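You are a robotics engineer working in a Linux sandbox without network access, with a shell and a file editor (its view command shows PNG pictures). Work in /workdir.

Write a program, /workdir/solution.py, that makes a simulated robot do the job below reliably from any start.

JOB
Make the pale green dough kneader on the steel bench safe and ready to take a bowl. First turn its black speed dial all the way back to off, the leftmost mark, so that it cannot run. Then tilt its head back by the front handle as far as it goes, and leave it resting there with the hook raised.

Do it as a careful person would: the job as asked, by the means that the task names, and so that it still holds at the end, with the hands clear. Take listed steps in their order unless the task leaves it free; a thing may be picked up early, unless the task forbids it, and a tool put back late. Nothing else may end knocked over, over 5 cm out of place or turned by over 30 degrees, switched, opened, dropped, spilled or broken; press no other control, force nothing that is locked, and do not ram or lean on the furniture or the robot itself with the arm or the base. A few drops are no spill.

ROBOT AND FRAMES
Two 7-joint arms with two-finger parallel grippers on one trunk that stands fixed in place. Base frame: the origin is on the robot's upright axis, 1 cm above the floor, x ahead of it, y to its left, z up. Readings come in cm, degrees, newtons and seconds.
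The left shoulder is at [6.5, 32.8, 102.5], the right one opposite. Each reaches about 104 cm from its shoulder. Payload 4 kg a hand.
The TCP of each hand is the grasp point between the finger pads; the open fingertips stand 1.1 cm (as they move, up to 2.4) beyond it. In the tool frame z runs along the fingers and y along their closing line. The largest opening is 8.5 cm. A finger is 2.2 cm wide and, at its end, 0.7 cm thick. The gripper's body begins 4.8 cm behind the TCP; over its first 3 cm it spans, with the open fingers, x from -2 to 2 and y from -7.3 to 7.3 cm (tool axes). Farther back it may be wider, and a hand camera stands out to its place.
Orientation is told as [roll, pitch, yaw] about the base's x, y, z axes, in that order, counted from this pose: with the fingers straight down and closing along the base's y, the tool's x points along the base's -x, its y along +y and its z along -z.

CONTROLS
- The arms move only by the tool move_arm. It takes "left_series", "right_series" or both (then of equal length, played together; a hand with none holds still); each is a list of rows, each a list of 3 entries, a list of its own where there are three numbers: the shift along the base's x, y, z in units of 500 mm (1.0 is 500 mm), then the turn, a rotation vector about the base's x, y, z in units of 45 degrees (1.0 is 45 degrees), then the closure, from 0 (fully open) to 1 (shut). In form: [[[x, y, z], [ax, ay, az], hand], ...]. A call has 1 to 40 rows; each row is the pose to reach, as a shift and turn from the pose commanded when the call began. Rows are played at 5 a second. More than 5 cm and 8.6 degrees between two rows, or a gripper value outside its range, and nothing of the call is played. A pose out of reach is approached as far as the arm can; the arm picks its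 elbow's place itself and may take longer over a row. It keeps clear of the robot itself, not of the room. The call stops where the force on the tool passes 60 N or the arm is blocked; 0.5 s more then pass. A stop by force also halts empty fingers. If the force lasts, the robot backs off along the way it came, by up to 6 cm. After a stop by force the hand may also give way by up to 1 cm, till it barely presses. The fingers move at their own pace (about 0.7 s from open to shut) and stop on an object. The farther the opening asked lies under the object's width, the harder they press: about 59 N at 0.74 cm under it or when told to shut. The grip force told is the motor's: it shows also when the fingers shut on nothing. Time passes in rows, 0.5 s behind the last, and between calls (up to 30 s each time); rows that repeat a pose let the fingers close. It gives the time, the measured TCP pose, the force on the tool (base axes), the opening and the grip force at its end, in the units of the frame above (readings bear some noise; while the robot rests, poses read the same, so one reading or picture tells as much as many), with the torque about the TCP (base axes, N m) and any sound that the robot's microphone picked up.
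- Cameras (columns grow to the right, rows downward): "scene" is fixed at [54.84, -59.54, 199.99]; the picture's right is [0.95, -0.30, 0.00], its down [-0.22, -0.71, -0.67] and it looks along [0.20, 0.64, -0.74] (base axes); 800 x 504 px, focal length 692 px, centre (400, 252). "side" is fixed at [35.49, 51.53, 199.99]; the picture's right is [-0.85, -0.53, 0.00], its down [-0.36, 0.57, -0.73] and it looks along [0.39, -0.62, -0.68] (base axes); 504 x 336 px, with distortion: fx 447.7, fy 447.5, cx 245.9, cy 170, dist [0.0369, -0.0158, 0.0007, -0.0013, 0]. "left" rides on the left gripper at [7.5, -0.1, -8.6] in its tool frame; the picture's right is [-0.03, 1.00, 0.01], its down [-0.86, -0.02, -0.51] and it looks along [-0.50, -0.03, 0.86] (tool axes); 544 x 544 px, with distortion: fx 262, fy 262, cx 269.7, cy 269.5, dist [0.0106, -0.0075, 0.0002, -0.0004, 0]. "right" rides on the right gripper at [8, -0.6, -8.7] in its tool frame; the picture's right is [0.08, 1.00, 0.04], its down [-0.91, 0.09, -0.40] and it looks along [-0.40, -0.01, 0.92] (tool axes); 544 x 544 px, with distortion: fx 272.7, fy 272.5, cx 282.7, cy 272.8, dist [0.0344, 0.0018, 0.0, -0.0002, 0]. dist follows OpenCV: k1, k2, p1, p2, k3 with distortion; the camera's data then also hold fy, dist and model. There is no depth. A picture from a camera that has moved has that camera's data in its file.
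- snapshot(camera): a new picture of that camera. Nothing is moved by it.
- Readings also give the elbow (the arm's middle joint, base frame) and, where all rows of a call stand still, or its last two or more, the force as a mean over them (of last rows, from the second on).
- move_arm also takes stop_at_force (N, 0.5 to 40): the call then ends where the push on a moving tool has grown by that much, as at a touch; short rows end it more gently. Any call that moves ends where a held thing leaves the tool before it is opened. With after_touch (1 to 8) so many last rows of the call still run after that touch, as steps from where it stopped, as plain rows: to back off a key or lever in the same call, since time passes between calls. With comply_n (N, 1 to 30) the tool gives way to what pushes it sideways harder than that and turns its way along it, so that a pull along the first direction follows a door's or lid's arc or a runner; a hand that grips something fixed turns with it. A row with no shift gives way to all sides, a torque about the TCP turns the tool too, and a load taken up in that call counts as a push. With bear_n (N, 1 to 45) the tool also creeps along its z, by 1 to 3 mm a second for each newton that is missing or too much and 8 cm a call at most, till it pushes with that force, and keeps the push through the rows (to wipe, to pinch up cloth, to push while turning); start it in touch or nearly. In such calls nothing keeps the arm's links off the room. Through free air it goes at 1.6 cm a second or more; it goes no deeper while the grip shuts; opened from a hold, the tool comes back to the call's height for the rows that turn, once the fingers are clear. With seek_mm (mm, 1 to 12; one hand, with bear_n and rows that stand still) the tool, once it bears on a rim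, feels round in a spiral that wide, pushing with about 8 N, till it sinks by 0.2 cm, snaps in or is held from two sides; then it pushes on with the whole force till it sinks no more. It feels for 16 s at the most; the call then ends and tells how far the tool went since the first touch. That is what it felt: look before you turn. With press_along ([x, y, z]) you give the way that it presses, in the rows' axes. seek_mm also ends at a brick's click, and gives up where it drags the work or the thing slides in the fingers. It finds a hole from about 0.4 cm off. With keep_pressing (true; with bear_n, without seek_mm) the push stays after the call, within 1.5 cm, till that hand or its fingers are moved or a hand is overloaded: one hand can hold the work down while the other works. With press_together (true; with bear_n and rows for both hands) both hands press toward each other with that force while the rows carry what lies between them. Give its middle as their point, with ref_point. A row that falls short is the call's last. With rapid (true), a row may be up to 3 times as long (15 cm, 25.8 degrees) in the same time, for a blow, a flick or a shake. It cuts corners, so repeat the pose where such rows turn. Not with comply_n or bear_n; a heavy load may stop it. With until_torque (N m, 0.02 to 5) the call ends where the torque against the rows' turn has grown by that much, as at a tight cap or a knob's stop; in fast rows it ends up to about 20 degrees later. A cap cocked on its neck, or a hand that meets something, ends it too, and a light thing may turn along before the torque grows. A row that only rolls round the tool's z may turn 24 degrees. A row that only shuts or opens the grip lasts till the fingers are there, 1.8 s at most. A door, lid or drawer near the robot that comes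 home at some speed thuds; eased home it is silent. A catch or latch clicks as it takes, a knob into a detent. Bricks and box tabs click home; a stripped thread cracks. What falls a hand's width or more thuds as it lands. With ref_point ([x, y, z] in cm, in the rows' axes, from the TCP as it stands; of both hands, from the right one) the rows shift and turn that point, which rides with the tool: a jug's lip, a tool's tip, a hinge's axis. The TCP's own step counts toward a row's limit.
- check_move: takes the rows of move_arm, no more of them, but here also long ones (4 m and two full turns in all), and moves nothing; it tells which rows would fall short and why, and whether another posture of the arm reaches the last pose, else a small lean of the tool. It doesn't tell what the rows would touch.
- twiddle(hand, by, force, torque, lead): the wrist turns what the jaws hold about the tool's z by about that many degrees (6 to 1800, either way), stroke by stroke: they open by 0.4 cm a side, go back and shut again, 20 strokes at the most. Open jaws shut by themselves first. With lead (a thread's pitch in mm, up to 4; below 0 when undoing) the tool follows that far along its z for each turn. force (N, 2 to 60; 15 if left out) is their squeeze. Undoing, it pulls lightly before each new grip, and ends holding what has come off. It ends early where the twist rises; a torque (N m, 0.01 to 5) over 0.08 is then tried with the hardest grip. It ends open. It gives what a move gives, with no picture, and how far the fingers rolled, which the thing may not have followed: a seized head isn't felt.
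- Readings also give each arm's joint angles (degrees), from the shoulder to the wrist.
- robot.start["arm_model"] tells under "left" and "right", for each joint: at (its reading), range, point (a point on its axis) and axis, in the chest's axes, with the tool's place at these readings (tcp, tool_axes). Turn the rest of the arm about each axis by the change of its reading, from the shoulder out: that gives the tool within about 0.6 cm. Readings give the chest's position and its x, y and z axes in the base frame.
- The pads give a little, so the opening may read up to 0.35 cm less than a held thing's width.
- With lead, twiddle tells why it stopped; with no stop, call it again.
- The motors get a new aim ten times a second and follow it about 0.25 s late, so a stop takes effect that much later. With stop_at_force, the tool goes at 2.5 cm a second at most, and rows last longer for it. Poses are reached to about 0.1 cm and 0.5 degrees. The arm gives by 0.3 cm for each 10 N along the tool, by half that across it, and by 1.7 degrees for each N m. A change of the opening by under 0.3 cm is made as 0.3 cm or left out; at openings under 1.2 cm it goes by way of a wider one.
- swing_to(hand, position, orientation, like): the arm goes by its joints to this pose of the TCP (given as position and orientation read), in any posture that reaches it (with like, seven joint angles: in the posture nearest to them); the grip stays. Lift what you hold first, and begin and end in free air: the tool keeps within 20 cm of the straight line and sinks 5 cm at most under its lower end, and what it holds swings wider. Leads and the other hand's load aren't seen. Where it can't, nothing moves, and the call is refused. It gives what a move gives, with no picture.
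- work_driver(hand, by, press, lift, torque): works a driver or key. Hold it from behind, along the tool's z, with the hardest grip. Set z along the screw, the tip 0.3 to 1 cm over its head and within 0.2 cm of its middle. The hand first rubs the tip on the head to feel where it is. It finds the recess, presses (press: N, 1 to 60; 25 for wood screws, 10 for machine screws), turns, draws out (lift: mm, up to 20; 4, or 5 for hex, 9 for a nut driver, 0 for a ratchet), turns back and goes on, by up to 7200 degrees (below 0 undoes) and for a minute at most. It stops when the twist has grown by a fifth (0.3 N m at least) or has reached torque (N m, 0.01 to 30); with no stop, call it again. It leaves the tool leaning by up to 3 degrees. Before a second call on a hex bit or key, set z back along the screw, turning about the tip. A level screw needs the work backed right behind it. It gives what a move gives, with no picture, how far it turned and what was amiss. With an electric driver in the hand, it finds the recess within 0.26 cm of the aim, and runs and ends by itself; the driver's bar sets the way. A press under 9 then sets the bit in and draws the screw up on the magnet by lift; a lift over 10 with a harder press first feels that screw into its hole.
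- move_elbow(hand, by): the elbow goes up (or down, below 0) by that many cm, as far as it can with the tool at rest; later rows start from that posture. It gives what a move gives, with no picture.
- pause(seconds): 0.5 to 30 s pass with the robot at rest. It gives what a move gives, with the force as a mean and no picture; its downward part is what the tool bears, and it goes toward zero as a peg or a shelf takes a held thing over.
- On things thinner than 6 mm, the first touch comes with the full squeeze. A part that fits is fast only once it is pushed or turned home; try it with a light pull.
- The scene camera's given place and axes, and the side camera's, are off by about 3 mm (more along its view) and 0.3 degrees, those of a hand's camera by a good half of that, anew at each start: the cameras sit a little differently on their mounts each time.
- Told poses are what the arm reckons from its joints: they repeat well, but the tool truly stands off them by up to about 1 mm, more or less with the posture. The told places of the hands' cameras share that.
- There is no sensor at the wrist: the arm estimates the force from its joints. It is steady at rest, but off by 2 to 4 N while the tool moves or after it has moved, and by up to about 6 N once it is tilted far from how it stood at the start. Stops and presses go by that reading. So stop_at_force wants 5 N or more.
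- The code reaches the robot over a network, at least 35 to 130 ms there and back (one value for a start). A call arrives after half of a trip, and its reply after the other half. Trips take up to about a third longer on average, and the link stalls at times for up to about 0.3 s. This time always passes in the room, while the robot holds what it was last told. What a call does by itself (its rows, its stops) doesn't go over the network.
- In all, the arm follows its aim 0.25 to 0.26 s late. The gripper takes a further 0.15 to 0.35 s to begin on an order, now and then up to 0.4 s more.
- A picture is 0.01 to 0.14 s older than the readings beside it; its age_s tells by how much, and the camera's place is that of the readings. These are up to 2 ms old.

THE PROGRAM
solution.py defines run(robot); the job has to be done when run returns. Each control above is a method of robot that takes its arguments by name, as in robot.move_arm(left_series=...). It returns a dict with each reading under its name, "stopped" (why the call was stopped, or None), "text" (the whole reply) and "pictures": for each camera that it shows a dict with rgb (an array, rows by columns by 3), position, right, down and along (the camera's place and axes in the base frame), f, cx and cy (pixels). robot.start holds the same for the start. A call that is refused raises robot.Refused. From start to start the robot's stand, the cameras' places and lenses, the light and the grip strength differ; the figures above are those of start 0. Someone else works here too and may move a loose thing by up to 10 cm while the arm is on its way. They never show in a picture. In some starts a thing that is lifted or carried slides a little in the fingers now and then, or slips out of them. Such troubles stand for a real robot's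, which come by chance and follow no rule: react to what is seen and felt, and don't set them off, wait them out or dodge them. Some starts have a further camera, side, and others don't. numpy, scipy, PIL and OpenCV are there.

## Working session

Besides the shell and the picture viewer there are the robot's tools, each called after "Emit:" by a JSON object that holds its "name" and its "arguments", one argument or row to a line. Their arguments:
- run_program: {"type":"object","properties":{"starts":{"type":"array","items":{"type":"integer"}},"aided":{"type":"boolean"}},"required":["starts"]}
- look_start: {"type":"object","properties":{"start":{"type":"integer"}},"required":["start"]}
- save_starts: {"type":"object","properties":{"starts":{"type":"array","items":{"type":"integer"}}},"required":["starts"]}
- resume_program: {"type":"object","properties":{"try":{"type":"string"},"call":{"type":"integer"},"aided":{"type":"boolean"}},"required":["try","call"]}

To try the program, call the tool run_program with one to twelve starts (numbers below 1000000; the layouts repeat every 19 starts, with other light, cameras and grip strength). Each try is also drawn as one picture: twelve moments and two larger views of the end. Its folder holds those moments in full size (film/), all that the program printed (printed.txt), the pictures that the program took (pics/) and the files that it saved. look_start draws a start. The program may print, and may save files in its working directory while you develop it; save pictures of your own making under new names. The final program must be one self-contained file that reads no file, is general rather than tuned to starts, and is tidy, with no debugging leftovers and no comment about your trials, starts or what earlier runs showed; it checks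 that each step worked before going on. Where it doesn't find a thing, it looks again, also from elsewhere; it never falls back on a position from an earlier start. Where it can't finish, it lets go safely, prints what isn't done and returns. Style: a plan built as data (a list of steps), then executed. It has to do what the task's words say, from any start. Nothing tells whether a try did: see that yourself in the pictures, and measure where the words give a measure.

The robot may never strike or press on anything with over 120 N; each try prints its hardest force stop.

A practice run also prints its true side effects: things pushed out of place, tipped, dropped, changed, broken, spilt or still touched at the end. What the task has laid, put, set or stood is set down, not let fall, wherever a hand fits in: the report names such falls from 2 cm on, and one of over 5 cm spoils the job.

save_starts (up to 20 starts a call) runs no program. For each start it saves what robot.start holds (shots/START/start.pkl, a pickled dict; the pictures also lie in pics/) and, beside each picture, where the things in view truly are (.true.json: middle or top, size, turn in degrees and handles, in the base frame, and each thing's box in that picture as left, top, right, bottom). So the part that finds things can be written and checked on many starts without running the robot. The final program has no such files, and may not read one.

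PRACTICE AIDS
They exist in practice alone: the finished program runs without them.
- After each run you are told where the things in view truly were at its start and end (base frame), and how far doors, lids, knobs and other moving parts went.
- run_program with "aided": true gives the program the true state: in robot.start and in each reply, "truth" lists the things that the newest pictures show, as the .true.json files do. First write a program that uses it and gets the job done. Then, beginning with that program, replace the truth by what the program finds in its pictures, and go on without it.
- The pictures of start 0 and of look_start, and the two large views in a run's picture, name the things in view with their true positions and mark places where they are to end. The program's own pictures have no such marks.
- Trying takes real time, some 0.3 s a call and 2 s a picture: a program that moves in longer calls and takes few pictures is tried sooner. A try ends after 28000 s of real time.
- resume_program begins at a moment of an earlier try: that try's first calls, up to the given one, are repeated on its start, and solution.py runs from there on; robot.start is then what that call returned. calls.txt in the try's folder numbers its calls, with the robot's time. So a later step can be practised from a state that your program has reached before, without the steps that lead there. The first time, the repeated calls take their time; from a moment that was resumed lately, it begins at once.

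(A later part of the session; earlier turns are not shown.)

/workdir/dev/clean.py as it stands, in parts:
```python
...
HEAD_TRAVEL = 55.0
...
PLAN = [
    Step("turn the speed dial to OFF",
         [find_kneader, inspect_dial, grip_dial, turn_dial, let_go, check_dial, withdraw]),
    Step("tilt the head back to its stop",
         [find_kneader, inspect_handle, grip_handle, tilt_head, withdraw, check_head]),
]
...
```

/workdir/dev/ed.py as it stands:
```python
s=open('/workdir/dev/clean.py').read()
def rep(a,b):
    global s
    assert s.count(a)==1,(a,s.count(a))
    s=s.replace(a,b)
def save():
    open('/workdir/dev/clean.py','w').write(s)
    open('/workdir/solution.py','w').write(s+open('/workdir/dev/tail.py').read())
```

```bash
cd /workdir/runs/015_start229 && grep -n "stopped\|force" log.txt | cut -c1-260; grep -n " th " log.txt | tail -45 | cut -c1-200
```

```text
64:play 155.0 r [ 99.6  -5.3 101.6] roll -60.8 F [-1 -2  0] T [-0.2 -0.   0.4] w 1.05 q [ 15  71 -16  47 -24 -34  97] stopped in row 14 (right hand): the torque grew by the amount asked; the commanded pose is now the measured on click
171:play 378.5 l th 55.89 r 34.58 F [-1  7 -6] w 1.17 g 47 stopped in row 3 (left hand): the force on the tool passed its limit at 60 N (the readings are from after the  
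99:play 223.2 l th -0.03 r 34.86 F [-4  2  2] w 1.21 g 46  
100:play 227.0 l th 11.40 r 34.96 F [-11   8 -38] w 1.21 g 46  
101:play 231.4 l th 30.81 r 34.82 F [ -7  11 -37] w 1.21 g 47  
125:play 288.4 l th 30.65 r 34.77 F [-3  4 -1] w 1.25 g 46  
126:play 292.0 l th 42.83 r 34.72 F [ -1  12 -37] w 1.25 g 46  
127:play 296.8 l th 53.37 r 34.73 F [  3  10 -36] w 1.25 g 47  
150:play 353.6 l th 53.36 r 34.67 F [-1  3  0] w 1.36 g 47  
151:play 354.7 l th 53.36 r 34.68 F [-2  4 -2] w 1.33 g 47  
152:play 355.9 l th 53.37 r 34.67 F [-2  4 -4] w 1.33 g 47  
153:play 357.1 l th 53.38 r 34.68 F [ -2   7 -13] w 1.33 g 48  
154:play 358.2 l th 53.41 r 34.68 F [ -2   7 -15] w 1.33 g 47  
155:play 359.4 l th 53.45 r 34.68 F [ -3   9 -20] w 1.33 g 47  
156:play 360.6 l th 53.52 r 34.66 F [ -2  10 -25] w 1.33 g 46  
157:play 361.8 l th 53.57 r 34.67 F [ -2  11 -27] w 1.33 g 46  
158:play 362.9 l th 53.62 r 34.67 F [ -2  11 -31] w 1.33 g 47  
159:play 364.1 l th 53.79 r 34.67 F [ -2  11 -32] w 1.33 g 47  
160:play 365.3 l th 53.99 r 34.68 F [  0  11 -34] w 1.33 g 47  
161:play 366.5 l th 54.26 r 34.64 F [  1  12 -34] w 1.33 g 47  
162:play 367.6 l th 54.55 r 34.68 F [  1  12 -34] w 1.33 g 47  
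163:play 368.9 l th 54.75 r 34.67 F [  1  12 -35] w 1.33 g 46  
164:play 370.1 l th 55.12 r 34.68 F [  1  11 -34] w 1.33 g 47  
165:play 371.2 l th 55.13 r 34.68 F [  2  12 -40] w 1.33 g 47  
166:play 372.4 l th 55.31 r 34.66 F [  2  12 -42] w 1.29 g 47  
167:play 373.6 l th 55.41 r 34.67 F [  2  12 -44] w 1.25 g 47  
168:play 374.8 l th 55.56 r 34.67 F [  1  13 -45] w 1.21 g 46  
169:play 375.9 l th 55.60 r 34.66 F [  1  14 -49] w 1.21 g 46  
170:play 377.1 l th 55.68 r 34.63 F [  1  14 -50] w 1.21 g 47  
171:play 378.5 l th 55.89 r 34.58 F [-1  7 -6] w 1.17 g 47 stopped in row 3 (left hand): the force on the tool passed its limit at 60 N (the readings are from after the  
172:play 379.3 l th 55.89 r 34.58 F [-1  6 -5] w 1.17 g 47  
```

View /workdir/runs/015_start229/film.png

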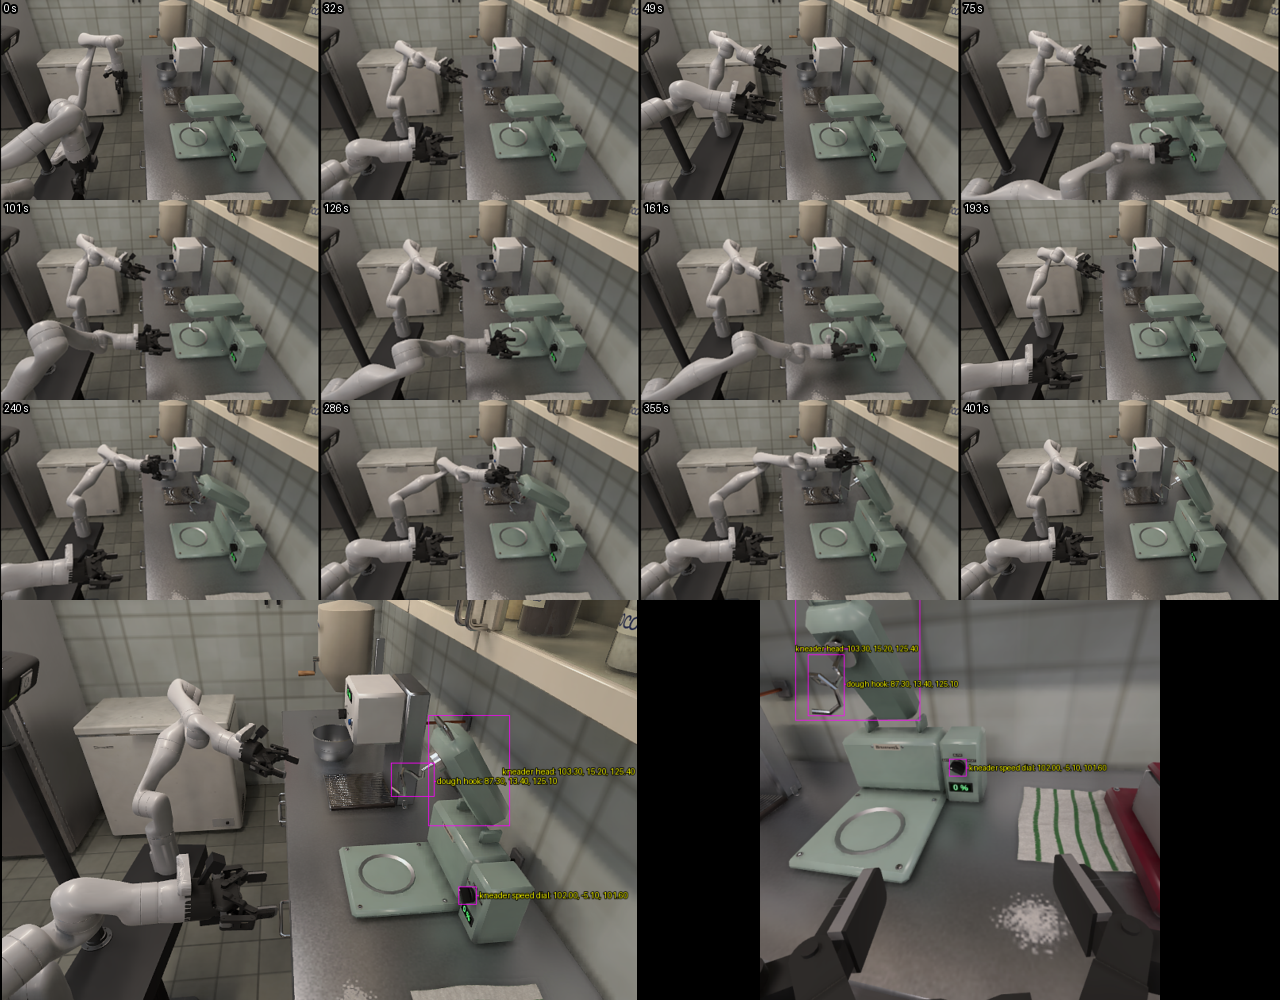

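```bash
cd /workdir/dev && python -c "
import ed; ed.save()" && wc -l ../solution.py && python -c "
print([(s,s%19) for s in [304,306,307,308,309,310,311,312,314,315,317,318]])"
```

```text
833 ../solution.py
[(304, 0), (306, 2), (307, 3), (308, 4), (309, 5), (310, 6), (311, 7), (312, 8), (314, 10), (315, 11), (317, 13), (318, 14)]
```

Emit:
{"name": "run_program", "arguments": {
  "starts": [304,306,307,308,309,310,311,312,314,315,317,318]
}}

```text
start 304: the program ran to its end; ended at 204 s after 119 calls; force stops 0; side effects: none; picture: runs/016_start304/film.png
truly, at the start (base frame, cm): kneader speed dial middle [99.0, -19.0, 100.0], turned to 120.0 degrees (shut 0.0, open 120.0); kneader head middle [92.6, 1.0, 112.7], turned to -0.0 degrees (shut 0.0, open 55.0); water doser key middle [77.5, 46.0, 121.5], slid to -0.0 (shut 0.0, open 0.4)
truly, at the end (base frame, cm): kneader speed dial middle [99.0, -19.0, 100.0], turned to -0.0 degrees (shut 0.0, open 120.0); kneader head middle [102.7, 1.0, 123.8], turned to 55.0 degrees (shut 0.0, open 55.0); water doser key middle [77.5, 46.0, 121.5], slid to -0.0 (shut 0.0, open 0.4); water doser dial middle [77.0, 58.0, 120.0], turned to 0.0 degrees (shut 0.0, open 120.0); dough hook middle [86.6, 1.1, 123.5], turned to -0.1 degrees (shut 0.0, open 360.0)
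truly, parts that move: kneader speed dial turns from 0 (shut) to 120 (open) degrees: 120 at the start, -0 to 120 on the way, -0 at the end; kneader head turns from 0 (shut) to 55 (open) degrees: -0 at the start, -0 to 55 on the way, 55 at the end; water doser key slides from 0 (shut) to 4 (open) mm: -0 at the start, -0 to -0 on the way, -0 at the end; water doser dial turns from 0 (shut) to 120 (open) degrees: 0 at the start, 0 to 0 on the way, 0 at the end; dough hook turns from 0 (shut) to 360 (open) degrees: -0 at the start, -0.1 to -0 on the way, -0.1 at the end; sieve drawer slides from 0 (shut) to 368 (open) mm: -0 at the start, -0 to -0 on the way, -0 at the end
Done: turn the speed dial to OFF
Done: tilt the head back to its stop

start 306: the program ran to its end; ended at 205 s after 128 calls; force stops 0; side effects: none; picture: runs/016_start306/film.png
truly, at the start (base frame, cm): kneader speed dial middle [100.6, -21.4, 101.7], turned to 120.0 degrees (shut 0.0, open 120.0); kneader head middle [94.8, -1.2, 114.4], turned to -0.0 degrees (shut 0.0, open 55.0)
truly, at the end (base frame, cm): kneader speed dial middle [100.6, -21.4, 101.7], turned to 0.0 degrees (shut 0.0, open 120.0); kneader head middle [104.9, -1.6, 125.5], turned to 55.0 degrees (shut 0.0, open 55.0); water doser key middle [81.1, 44.2, 123.2], slid to -0.0 (shut 0.0, open 0.4); water doser dial middle [81.0, 56.2, 121.7], turned to 0.0 degrees (shut 0.0, open 120.0); dough hook middle [88.8, -0.9, 125.1], turned to -0.1 degrees (shut 0.0, open 360.0)
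truly, parts that move: kneader speed dial turns from 0 (shut) to 120 (open) degrees: 120 at the start, 0 to 120 on the way, 0 at the end; kneader head turns from 0 (shut) to 55 (open) degrees: -0 at the start, -0 to 55 on the way, 55 at the end; water doser key slides from 0 (shut) to 4 (open) mm: -0 at the start, -0 to -0 on the way, -0 at the end; water doser dial turns from 0 (shut) to 120 (open) degrees: 0 at the start, 0 to 0 on the way, 0 at the end; dough hook turns from 0 (shut) to 360 (open) degrees: -0 at the start, -0.1 to -0 on the way, -0.1 at the end; sieve drawer slides from 0 (shut) to 368 (open) mm: -0 at the start, -0 to -0 on the way, -0 at the end
Done: turn the speed dial to OFF
Done: tilt the head back to its stop

start 307: the program ran to its end; ended at 206 s after 126 calls; force stops 0; side effects: none; picture: runs/016_start307/film.png
truly, at the start (base frame, cm): kneader speed dial middle [102.2, -20.4, 101.0], turned to 120.0 degrees (shut 0.0, open 120.0); kneader head middle [96.8, -0.1, 113.6], turned to -0.0 degrees (shut 0.0, open 55.0)
truly, at the end (base frame, cm): kneader speed dial middle [102.2, -20.4, 101.0], turned to 0.3 degrees (shut 0.0, open 120.0); kneader head middle [106.9, -0.6, 124.7], turned to 55.0 degrees (shut 0.0, open 55.0); water doser key middle [84.0, 45.6, 122.5], slid to -0.0 (shut 0.0, open 0.4); dough hook middle [90.8, 0.3, 124.4], turned to -0.1 degrees (shut 0.0, open 360.0); water doser dial middle [84.2, 57.6, 121.0], turned to 0.0 degrees (shut 0.0, open 120.0)
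truly, parts that move: kneader speed dial turns from 0 (shut) to 120 (open) degrees: 120 at the start, 0.3 to 120 on the way, 0.3 at the end; kneader head turns from 0 (shut) to 55 (open) degrees: -0 at the start, -0 to 55 on the way, 55 at the end; water doser key slides from 0 (shut) to 4 (open) mm: -0 at the start, -0 to -0 on the way, -0 at the end; water doser dial turns from 0 (shut) to 120 (open) degrees: 0 at the start, 0 to 0 on the way, 0 at the end; dough hook turns from 0 (shut) to 360 (open) degrees: -0 at the start, -0.1 to -0 on the way, -0.1 at the end; sieve drawer slides from 0 (shut) to 368 (open) mm: -0 at the start, -0 to -0 on the way, -0 at the end
Done: turn the speed dial to OFF
Done: tilt the head back to its stop

start 308: the program ran to its end; ended at 206 s after 121 calls; force stops 0; side effects: none; picture: runs/016_start308/film.png
truly, at the start (base frame, cm): kneader speed dial middle [98.1, -8.8, 100.2], turned to 120.0 degrees (shut 0.0, open 120.0); kneader head middle [90.4, 10.7, 112.9], turned to -0.0 degrees (shut 0.0, open 55.0); water doser key middle [72.2, 54.6, 121.7], slid to -0.0 (shut 0.0, open 0.4)
truly, at the end (base frame, cm): kneader speed dial middle [98.1, -8.8, 100.2], turned to 0.1 degrees (shut 0.0, open 120.0); kneader head middle [100.5, 11.4, 124.0], turned to 55.0 degrees (shut 0.0, open 55.0); dough hook middle [84.4, 10.5, 123.6], turned to -0.1 degrees (shut 0.0, open 360.0); water doser key middle [72.2, 54.6, 121.7], slid to -0.0 (shut 0.0, open 0.4); water doser dial middle [70.9, 66.5, 120.2], turned to 0.0 degrees (shut 0.0, open 120.0)
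truly, parts that move: kneader speed dial turns from 0 (shut) to 120 (open) degrees: 120 at the start, -0 to 120 on the way, 0.1 at the end; kneader head turns from 0 (shut) to 55 (open) degrees: -0 at the start, -0 to 55 on the way, 55 at the end; water doser key slides from 0 (shut) to 4 (open) mm: -0 at the start, -0 to -0 on the way, -0 at the end; dough hook turns from 0 (shut) to 360 (open) degrees: -0 at the start, -0.1 to -0 on the way, -0.1 at the end; water doser dial turns from 0 (shut) to 120 (open) degrees: 0 at the start, 0 to 0 on the way, 0 at the end; sieve drawer slides from 0 (shut) to 368 (open) mm: -0 at the start, -0 to -0 on the way, -0 at the end
Done: turn the speed dial to OFF
Done: tilt the head back to its stop

start 309: the program ran to its end; ended at 212 s after 122 calls; force stops 0; side effects: none; picture: runs/016_start309/film.png
truly, at the start (base frame, cm): kneader speed dial middle [100.4, -7.7, 101.6], turned to 120.0 degrees (shut 0.0, open 120.0); kneader head middle [92.1, 11.6, 114.3], turned to -0.0 degrees (shut 0.0, open 55.0); water doser key middle [72.8, 55.0, 123.1], slid to -0.0 (shut 0.0, open 0.4)
truly, at the end (base frame, cm): kneader speed dial middle [100.4, -7.7, 101.6], turned to -0.0 degrees (shut 0.0, open 120.0); kneader head middle [102.1, 12.6, 125.4], turned to 55.0 degrees (shut 0.0, open 55.0); dough hook middle [86.1, 11.2, 125.1], turned to -0.1 degrees (shut 0.0, open 360.0); water doser key middle [72.8, 55.0, 123.1], slid to -0.0 (shut 0.0, open 0.4)
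truly, parts that move: kneader speed dial turns from 0 (shut) to 120 (open) degrees: 120 at the start, -0 to 120 on the way, -0 at the end; kneader head turns from 0 (shut) to 55 (open) degrees: -0 at the start, -0 to 55 on the way, 55 at the end; water doser key slides from 0 (shut) to 4 (open) mm: -0 at the start, -0 to -0 on the way, -0 at the end; dough hook turns from 0 (shut) to 360 (open) degrees: -0 at the start, -0.1 to -0 on the way, -0.1 at the end; sieve drawer slides from 0 (shut) to 368 (open) mm: -0 at the start, -0 to -0 on the way, -0 at the end; water doser dial turns from 0 (shut) to 120 (open) degrees: 0 at the start, 0 to 0 on the way, 0 at the end
Done: turn the speed dial to OFF
Done: tilt the head back to its stop

start 310: the program ran to its end; ended at 204 s after 120 calls; force stops 0; side effects: none; picture: runs/016_start310/film.png
truly, at the start (base frame, cm): kneader speed dial middle [100.1, -10.7, 101.2], turned to 120.0 degrees (shut 0.0, open 120.0); kneader head middle [92.9, 9.1, 113.9], turned to -0.0 degrees (shut 0.0, open 55.0); water doser key middle [76.2, 53.5, 122.8], slid to -0.0 (shut 0.0, open 0.4)
truly, at the end (base frame, cm): kneader speed dial middle [100.1, -10.7, 101.2], turned to -0.0 degrees (shut 0.0, open 120.0); kneader head middle [103.0, 9.5, 125.0], turned to 55.0 degrees (shut 0.0, open 55.0); water doser key middle [76.2, 53.5, 122.8], slid to -0.0 (shut 0.0, open 0.4); dough hook middle [86.9, 9.0, 124.7], turned to -0.1 degrees (shut 0.0, open 360.0)
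truly, parts that move: kneader speed dial turns from 0 (shut) to 120 (open) degrees: 120 at the start, -0 to 120 on the way, -0 at the end; kneader head turns from 0 (shut) to 55 (open) degrees: -0 at the start, -0 to 55 on the way, 55 at the end; water doser key slides from 0 (shut) to 4 (open) mm: -0 at the start, -0 to -0 on the way, -0 at the end; dough hook turns from 0 (shut) to 360 (open) degrees: -0 at the start, -0.1 to -0 on the way, -0.1 at the end; sieve drawer slides from 0 (shut) to 368 (open) mm: -0 at the start, -0 to -0 on the way, -0 at the end; water doser dial turns from 0 (shut) to 120 (open) degrees: 0 at the start, 0 to 0 on the way, 0 at the end
Done: turn the speed dial to OFF
Done: tilt the head back to its stop

start 311: the program ran to its end; ended at 212 s after 127 calls; force stops 0; side effects: none; picture: runs/016_start311/film.png
truly, at the start (base frame, cm): kneader speed dial middle [100.8, -17.9, 100.4], turned to 120.0 degrees (shut 0.0, open 120.0); kneader head middle [95.1, 2.4, 113.1], turned to -0.0 degrees (shut 0.0, open 55.0)
truly, at the end (base frame, cm): kneader speed dial middle [100.8, -17.9, 100.4], turned to 0.0 degrees (shut 0.0, open 120.0); kneader head middle [105.2, 2.0, 124.2], turned to 55.0 degrees (shut 0.0, open 55.0); water doser key middle [81.8, 47.9, 121.9], slid to -0.0 (shut 0.0, open 0.4); dough hook middle [89.2, 2.7, 123.8], turned to -0.1 degrees (shut 0.0, open 360.0); water doser dial middle [81.8, 59.9, 120.4], turned to 0.0 degrees (shut 0.0, open 120.0)
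truly, parts that move: kneader speed dial turns from 0 (shut) to 120 (open) degrees: 120 at the start, 0 to 120 on the way, 0 at the end; kneader head turns from 0 (shut) to 55 (open) degrees: -0 at the start, -0 to 55 on the way, 55 at the end; water doser key slides from 0 (shut) to 4 (open) mm: -0 at the start, -0 to -0 on the way, -0 at the end; water doser dial turns from 0 (shut) to 120 (open) degrees: 0 at the start, 0 to 0 on the way, 0 at the end; dough hook turns from 0 (shut) to 360 (open) degrees: -0 at the start, -0.1 to -0 on the way, -0.1 at the end; sieve drawer slides from 0 (shut) to 368 (open) mm: -0 at the start, -0 to -0 on the way, -0 at the end
Done: turn the speed dial to OFF
Done: tilt the head back to its stop

start 312: the program ran to its end; ended at 211 s after 124 calls; force stops 0; side effects: none; picture: runs/016_start312/film.png
truly, at the start (base frame, cm): kneader speed dial middle [95.9, -30.0, 100.4], turned to 120.0 degrees (shut 0.0, open 120.0); kneader head middle [91.9, -9.3, 113.1], turned to -0.0 degrees (shut 0.0, open 55.0)
truly, at the end (base frame, cm): kneader speed dial middle [95.9, -30.0, 100.4], turned to -0.0 degrees (shut 0.0, open 120.0); kneader head middle [101.9, -10.5, 124.2], turned to 55.0 degrees (shut 0.0, open 55.0); water doser key middle [82.3, 37.1, 121.9], slid to -0.0 (shut 0.0, open 0.4); dough hook middle [86.0, -8.5, 123.9], turned to -0.1 degrees (shut 0.0, open 360.0); water doser dial middle [83.2, 49.1, 120.4], turned to 0.0 degrees (shut 0.0, open 120.0)
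truly, parts that move: kneader speed dial turns from 0 (shut) to 120 (open) degrees: 120 at the start, -0 to 120 on the way, -0 at the end; kneader head turns from 0 (shut) to 55 (open) degrees: -0 at the start, -0 to 55 on the way, 55 at the end; water doser key slides from 0 (shut) to 4 (open) mm: -0 at the start, -0 to -0 on the way, -0 at the end; water doser dial turns from 0 (shut) to 120 (open) degrees: 0 at the start, 0 to 0 on the way, 0 at the end; dough hook turns from 0 (shut) to 360 (open) degrees: -0 at the start, -0.1 to -0 on the way, -0.1 at the end; sieve drawer slides from 0 (shut) to 368 (open) mm: -0 at the start, -0 to -0 on the way, -0 at the end
Done: turn the speed dial to OFF
Done: tilt the head back to its stop

start 314: the program ran to its end; ended at 215 s after 129 calls; force stops 0; side effects: none; picture: runs/016_start314/film.png
truly, at the start (base frame, cm): kneader speed dial middle [102.6, -22.2, 100.0], turned to 120.0 degrees (shut 0.0, open 120.0); kneader head middle [96.7, -2.0, 112.7], turned to -0.0 degrees (shut 0.0, open 55.0)
truly, at the end (base frame, cm): kneader speed dial middle [102.6, -22.2, 100.0], turned to 0.1 degrees (shut 0.0, open 120.0); kneader head middle [106.8, -2.3, 123.8], turned to 55.0 degrees (shut 0.0, open 55.0); water doser key middle [82.9, 43.4, 121.5], slid to -0.0 (shut 0.0, open 0.4); water doser dial middle [82.8, 55.4, 120.0], turned to 0.0 degrees (shut 0.0, open 120.0); dough hook middle [90.7, -1.7, 123.5], turned to -0.1 degrees (shut 0.0, open 360.0)
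truly, parts that move: kneader speed dial turns from 0 (shut) to 120 (open) degrees: 120 at the start, -0 to 120 on the way, 0.1 at the end; kneader head turns from 0 (shut) to 55 (open) degrees: -0 at the start, -0 to 55 on the way, 55 at the end; water doser key slides from 0 (shut) to 4 (open) mm: -0 at the start, -0 to -0 on the way, -0 at the end; water doser dial turns from 0 (shut) to 120 (open) degrees: 0 at the start, 0 to 0 on the way, 0 at the end; dough hook turns from 0 (shut) to 360 (open) degrees: -0 at the start, -0.1 to -0 on the way, -0.1 at the end; sieve drawer slides from 0 (shut) to 368 (open) mm: -0 at the start, -0 to -0 on the way, -0 at the end
Done: turn the speed dial to OFF
Done: tilt the head back to its stop

start 315: the program ran to its end; ended at 207 s after 126 calls; force stops 0; side effects: none; picture: runs/016_start315/film.png
truly, at the start (base frame, cm): kneader speed dial middle [101.8, -12.0, 101.7], turned to 120.0 degrees (shut 0.0, open 120.0); kneader head middle [94.0, 7.5, 114.4], turned to -0.0 degrees (shut 0.0, open 55.0); water doser key middle [75.9, 51.4, 123.2], slid to -0.0 (shut 0.0, open 0.4)
truly, at the end (base frame, cm): kneader speed dial middle [101.8, -12.0, 101.7], turned to -0.0 degrees (shut 0.0, open 120.0); kneader head middle [104.1, 8.2, 125.5], turned to 55.0 degrees (shut 0.0, open 55.0); water doser key middle [75.9, 51.4, 123.2], slid to -0.0 (shut 0.0, open 0.4); dough hook middle [88.0, 7.2, 125.1], turned to -0.1 degrees (shut 0.0, open 360.0); water doser dial middle [74.6, 63.3, 121.7], turned to 0.0 degrees (shut 0.0, open 120.0)
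truly, parts that move: kneader speed dial turns from 0 (shut) to 120 (open) degrees: 120 at the start, -0 to 120 on the way, -0 at the end; kneader head turns from 0 (shut) to 55 (open) degrees: -0 at the start, -0 to 55 on the way, 55 at the end; water doser key slides from 0 (shut) to 4 (open) mm: -0 at the start, -0 to -0 on the way, -0 at the end; dough hook turns from 0 (shut) to 360 (open) degrees: -0 at the start, -0.1 to -0 on the way, -0.1 at the end; water doser dial turns from 0 (shut) to 120 (open) degrees: 0 at the start, 0 to 0 on the way, 0 at the end; sieve drawer slides from 0 (shut) to 368 (open) mm: -0 at the start, -0 to -0 on the way, -0 at the end
Done: turn the speed dial to OFF
Done: tilt the head back to its stop

start 317: the program ran to its end; ended at 200 s after 125 calls; force stops 0; side effects: none; picture: runs/016_start317/film.png
truly, at the start (base frame, cm): kneader speed dial middle [98.3, -24.6, 101.6], turned to 120.0 degrees (shut 0.0, open 120.0); kneader head middle [94.3, -4.0, 114.3], turned to -0.0 degrees (shut 0.0, open 55.0)
truly, at the end (base frame, cm): kneader speed dial middle [98.3, -24.6, 101.6], turned to 0.0 degrees (shut 0.0, open 120.0); kneader head middle [104.3, -5.2, 125.4], turned to 55.0 degrees (shut 0.0, open 55.0); water doser key middle [84.7, 42.5, 123.2], slid to -0.0 (shut 0.0, open 0.4); dough hook middle [88.4, -3.2, 125.1], turned to -0.1 degrees (shut 0.0, open 360.0); water doser dial middle [85.7, 54.4, 121.6], turned to 0.0 degrees (shut 0.0, open 120.0)
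truly, parts that move: kneader speed dial turns from 0 (shut) to 120 (open) degrees: 120 at the start, -0 to 120 on the way, 0 at the end; kneader head turns from 0 (shut) to 55 (open) degrees: -0 at the start, -0 to 55 on the way, 55 at the end; water doser key slides from 0 (shut) to 4 (open) mm: -0 at the start, -0 to -0 on the way, -0 at the end; water doser dial turns from 0 (shut) to 120 (open) degrees: 0 at the start, 0 to 0 on the way, 0 at the end; dough hook turns from 0 (shut) to 360 (open) degrees: -0 at the start, -0.1 to -0 on the way, -0.1 at the end; sieve drawer slides from 0 (shut) to 368 (open) mm: -0 at the start, -0 to -0 on the way, -0 at the end
Done: turn the speed dial to OFF
Done: tilt the head back to its stop

start 318: the program ran to its end; ended at 196 s after 124 calls; force stops 0; side effects: none; picture: runs/016_start318/film.png
truly, at the start (base frame, cm): kneader speed dial middle [98.2, -20.2, 100.6], turned to 120.0 degrees (shut 0.0, open 120.0); kneader head middle [93.1, 0.2, 113.3], turned to -0.0 degrees (shut 0.0, open 55.0)
truly, at the end (base frame, cm): kneader speed dial middle [98.2, -20.2, 100.6], turned to -0.0 degrees (shut 0.0, open 120.0); kneader head middle [103.2, -0.5, 124.4], turned to 55.0 degrees (shut 0.0, open 55.0); water doser key middle [81.1, 46.1, 122.2], slid to -0.0 (shut 0.0, open 0.4); dough hook middle [87.1, 0.7, 124.1], turned to -0.1 degrees (shut 0.0, open 360.0); water doser dial middle [81.4, 58.1, 120.6], turned to 0.0 degrees (shut 0.0, open 120.0)
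truly, parts that move: kneader speed dial turns from 0 (shut) to 120 (open) degrees: 120 at the start, -0 to 120 on the way, -0 at the end; kneader head turns from 0 (shut) to 55 (open) degrees: -0 at the start, -0 to 55 on the way, 55 at the end; water doser key slides from 0 (shut) to 4 (open) mm: -0 at the start, -0 to -0 on the way, -0 at the end; water doser dial turns from 0 (shut) to 120 (open) degrees: 0 at the start, 0 to 0 on the way, 0 at the end; dough hook turns from 0 (shut) to 360 (open) degrees: -0 at the start, -0.1 to -0 on the way, -0.1 at the end; sieve drawer slides from 0 (shut) to 368 (open) mm: -0 at the start, -0 to -0 on the way, -0 at the end
Done: turn the speed dial to OFF
Done: tilt the head back to its stop
```

```bash
cd /workdir/dev && python summ.py 016; python -m pyflakes clean.py 2>&1 | head; awk 'length>120{print FILENAME": "FNR": "length}' clean.py; python - <<'E'
import ast,re
s=open('/workdir/dev/clean.py').read()
t=ast.parse(s)
names=set()
for n in ast.walk(t):
    if isinstance(n,(ast.FunctionDef,ast.ClassDef)):names.add(n.name)
    if isinstance(n,ast.Name) and isinstance(n.ctx,ast.Store):names.add(n.id)
    if isinstance(n,ast.alias):names.add(n.asname or n.name)
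    if isinstance(n,ast.arg):names.add(n.arg)
print([n for n in names if len(re.findall(r'\b'+re.escape(n)+r'\b',s))<2])
E
```

```text
304 0 m0.84 7 dq [2, 0] dial ['-60.0'] ['57.6', '-58.9'] Fd2 eD [ 0.1 -0.1 -0. ] eH [-0.3 -0.1  0.2] n 2 fr35 max28 th 54.44 54.97
306 2 m0.75 7 dq [4, 2] dial ['-60.1'] ['59.1', '-58.1'] Fd5 eD [-0.1 -0.  -0.1] eH [-0.1  0.2  0. ] n 2 fr14 max21 th 54.75 55.25
307 3 m0.84 7 dq [0, 1] dial ['-59.9'] ['61.6', '-59.2'] Fd5 eD [-0.   0.1  0.1] eH [-0.2  0.1  0.1] n 2 fr20 max21 th 54.79 54.9
308 4 m0.64 7 dq [1, 0] dial ['-60.1'] ['57.0', '-57.7'] Fd2 eD [-0.1 -0.2 -0.1] eH [-0.1 -0.  -0. ] n 2 fr18 max17 th 54.5 55.14
309 5 m0.77 7 dq [2, 1] dial ['-61.8'] ['53.7', '-58.7'] Fd4 eD [-0.1 -0.1 -0.2] eH [-0.1 -0.1  0.1] n 2 fr21 max19 th 54.53 55.17
310 6 m0.79 7 dq [1, 0] dial ['-60.7'] ['63.0', '-60.0'] Fd4 eD [-0.1 -0.   0.1] eH [-0.3 -0.   0.2] n 2 fr17 max21 th 54.45 55.0
311 7 m0.72 7 dq [3, 3] dial ['-60.2'] ['59.7', '-59.8'] Fd4 eD [ 0.2 -0.1  0. ] eH [ 0.1 -0.   0. ] n 2 fr19 max23 th 54.53 54.96
312 8 m0.59 7 dq [3, 1] dial ['-60.1'] ['56.4', '-59.9'] Fd1 eD [-0.1  0.  -0. ] eH [-0.1  0.   0. ] n 2 fr23 max25 th 54.94 55.23
314 10 m0.76 7 dq [1, 3] dial ['-60.2'] ['62.5', '-59.1'] Fd3 eD [-0.1 -0.1 -0. ] eH [-0.2  0.   0.1] n 2 fr41 max43 th 55.16 55.22
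315 11 m0.78 7 dq [1, 1] dial ['-62.7'] ['59.8', '-59.6'] Fd3 eD [ 0.1  0.  -0. ] eH [-0.  0.  0.] n 2 fr20 max25 th 54.82 55.11
317 13 m0.63 7 dq [2, 0] dial ['-60.1'] ['59.8', '-59.1'] Fd3 eD [-0.2  0.   0. ] eH [-0.1  0.   0.1] n 2 fr34 max32 th 55.15 55.08
318 14 m0.71 7 dq [2, 2] dial ['-61.0'] ['56.5', '-57.1'] Fd5 eD [-0.1  0.5 -0.1] eH [-0.5  0.4  0.2] n 2 fr19 max19 th 54.73 55.31
python3.13: No module named pyflakes
['run']
```

View /workdir/runs/016_start309/film.png

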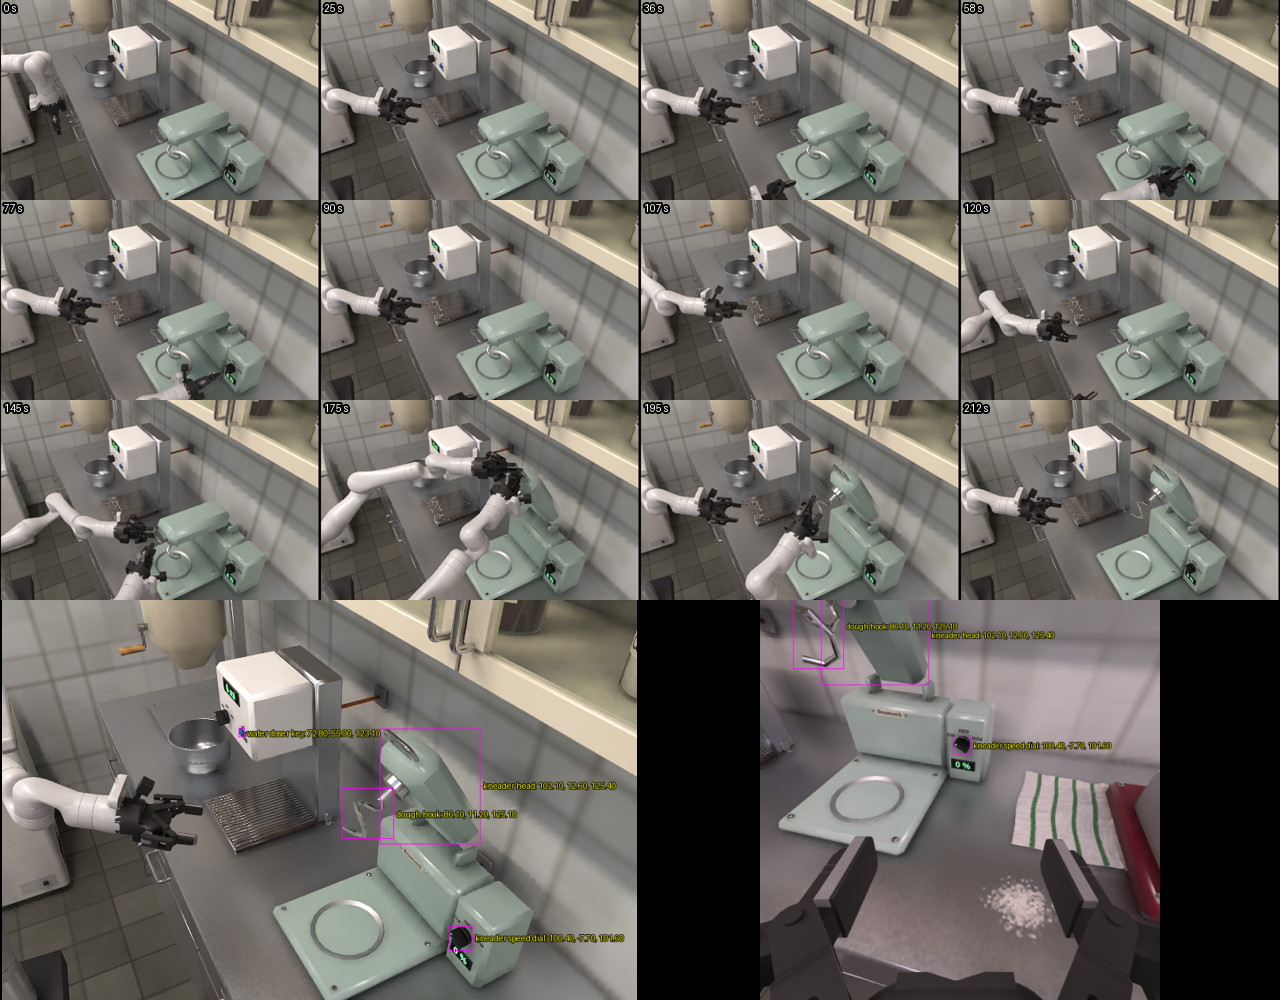

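```bash
cd /workdir/dev && python - <<'E'
import ed; from ed import rep,save
rep("HEAD_TRAVEL = 55.0\n","HEAD_TRAVEL = 55.0\nHEAD_UP = HEAD_TRAVEL - 1.2                 # the least tilt that a head at its stop can read\n")
rep("felt[-1] < HEAD_TRAVEL - 1:","felt[-1] < HEAD_UP:")
rep("if job.kneader.tilt < HEAD_TRAVEL - 1.2:","if job.kneader.tilt < HEAD_UP:")
save()
E
cp clean.py ../solution.py && cd .. && python -c "import solution; print(solution.PLAN[0].goal)" && grep -n "open(\|pickle\|truth\|inject" solution.py; tail -5 solution.py; python -c "
print([(s,s%19) for s in [5012,7313,18244,26031,40519,51877,63002,77140,88413,91566,123456,654321]])"
```

```text
turn the speed dial to OFF
            with suppress(*job.troubles):
                withdraw(job)
            print("Not done:", "; ".join(left.goal for left in PLAN[number:]))
            return
        print("Done:", step.goal)
[(5012, 15), (7313, 17), (18244, 4), (26031, 1), (40519, 11), (51877, 7), (63002, 17), (77140, 0), (88413, 6), (91566, 5), (123456, 13), (654321, 18)]
```

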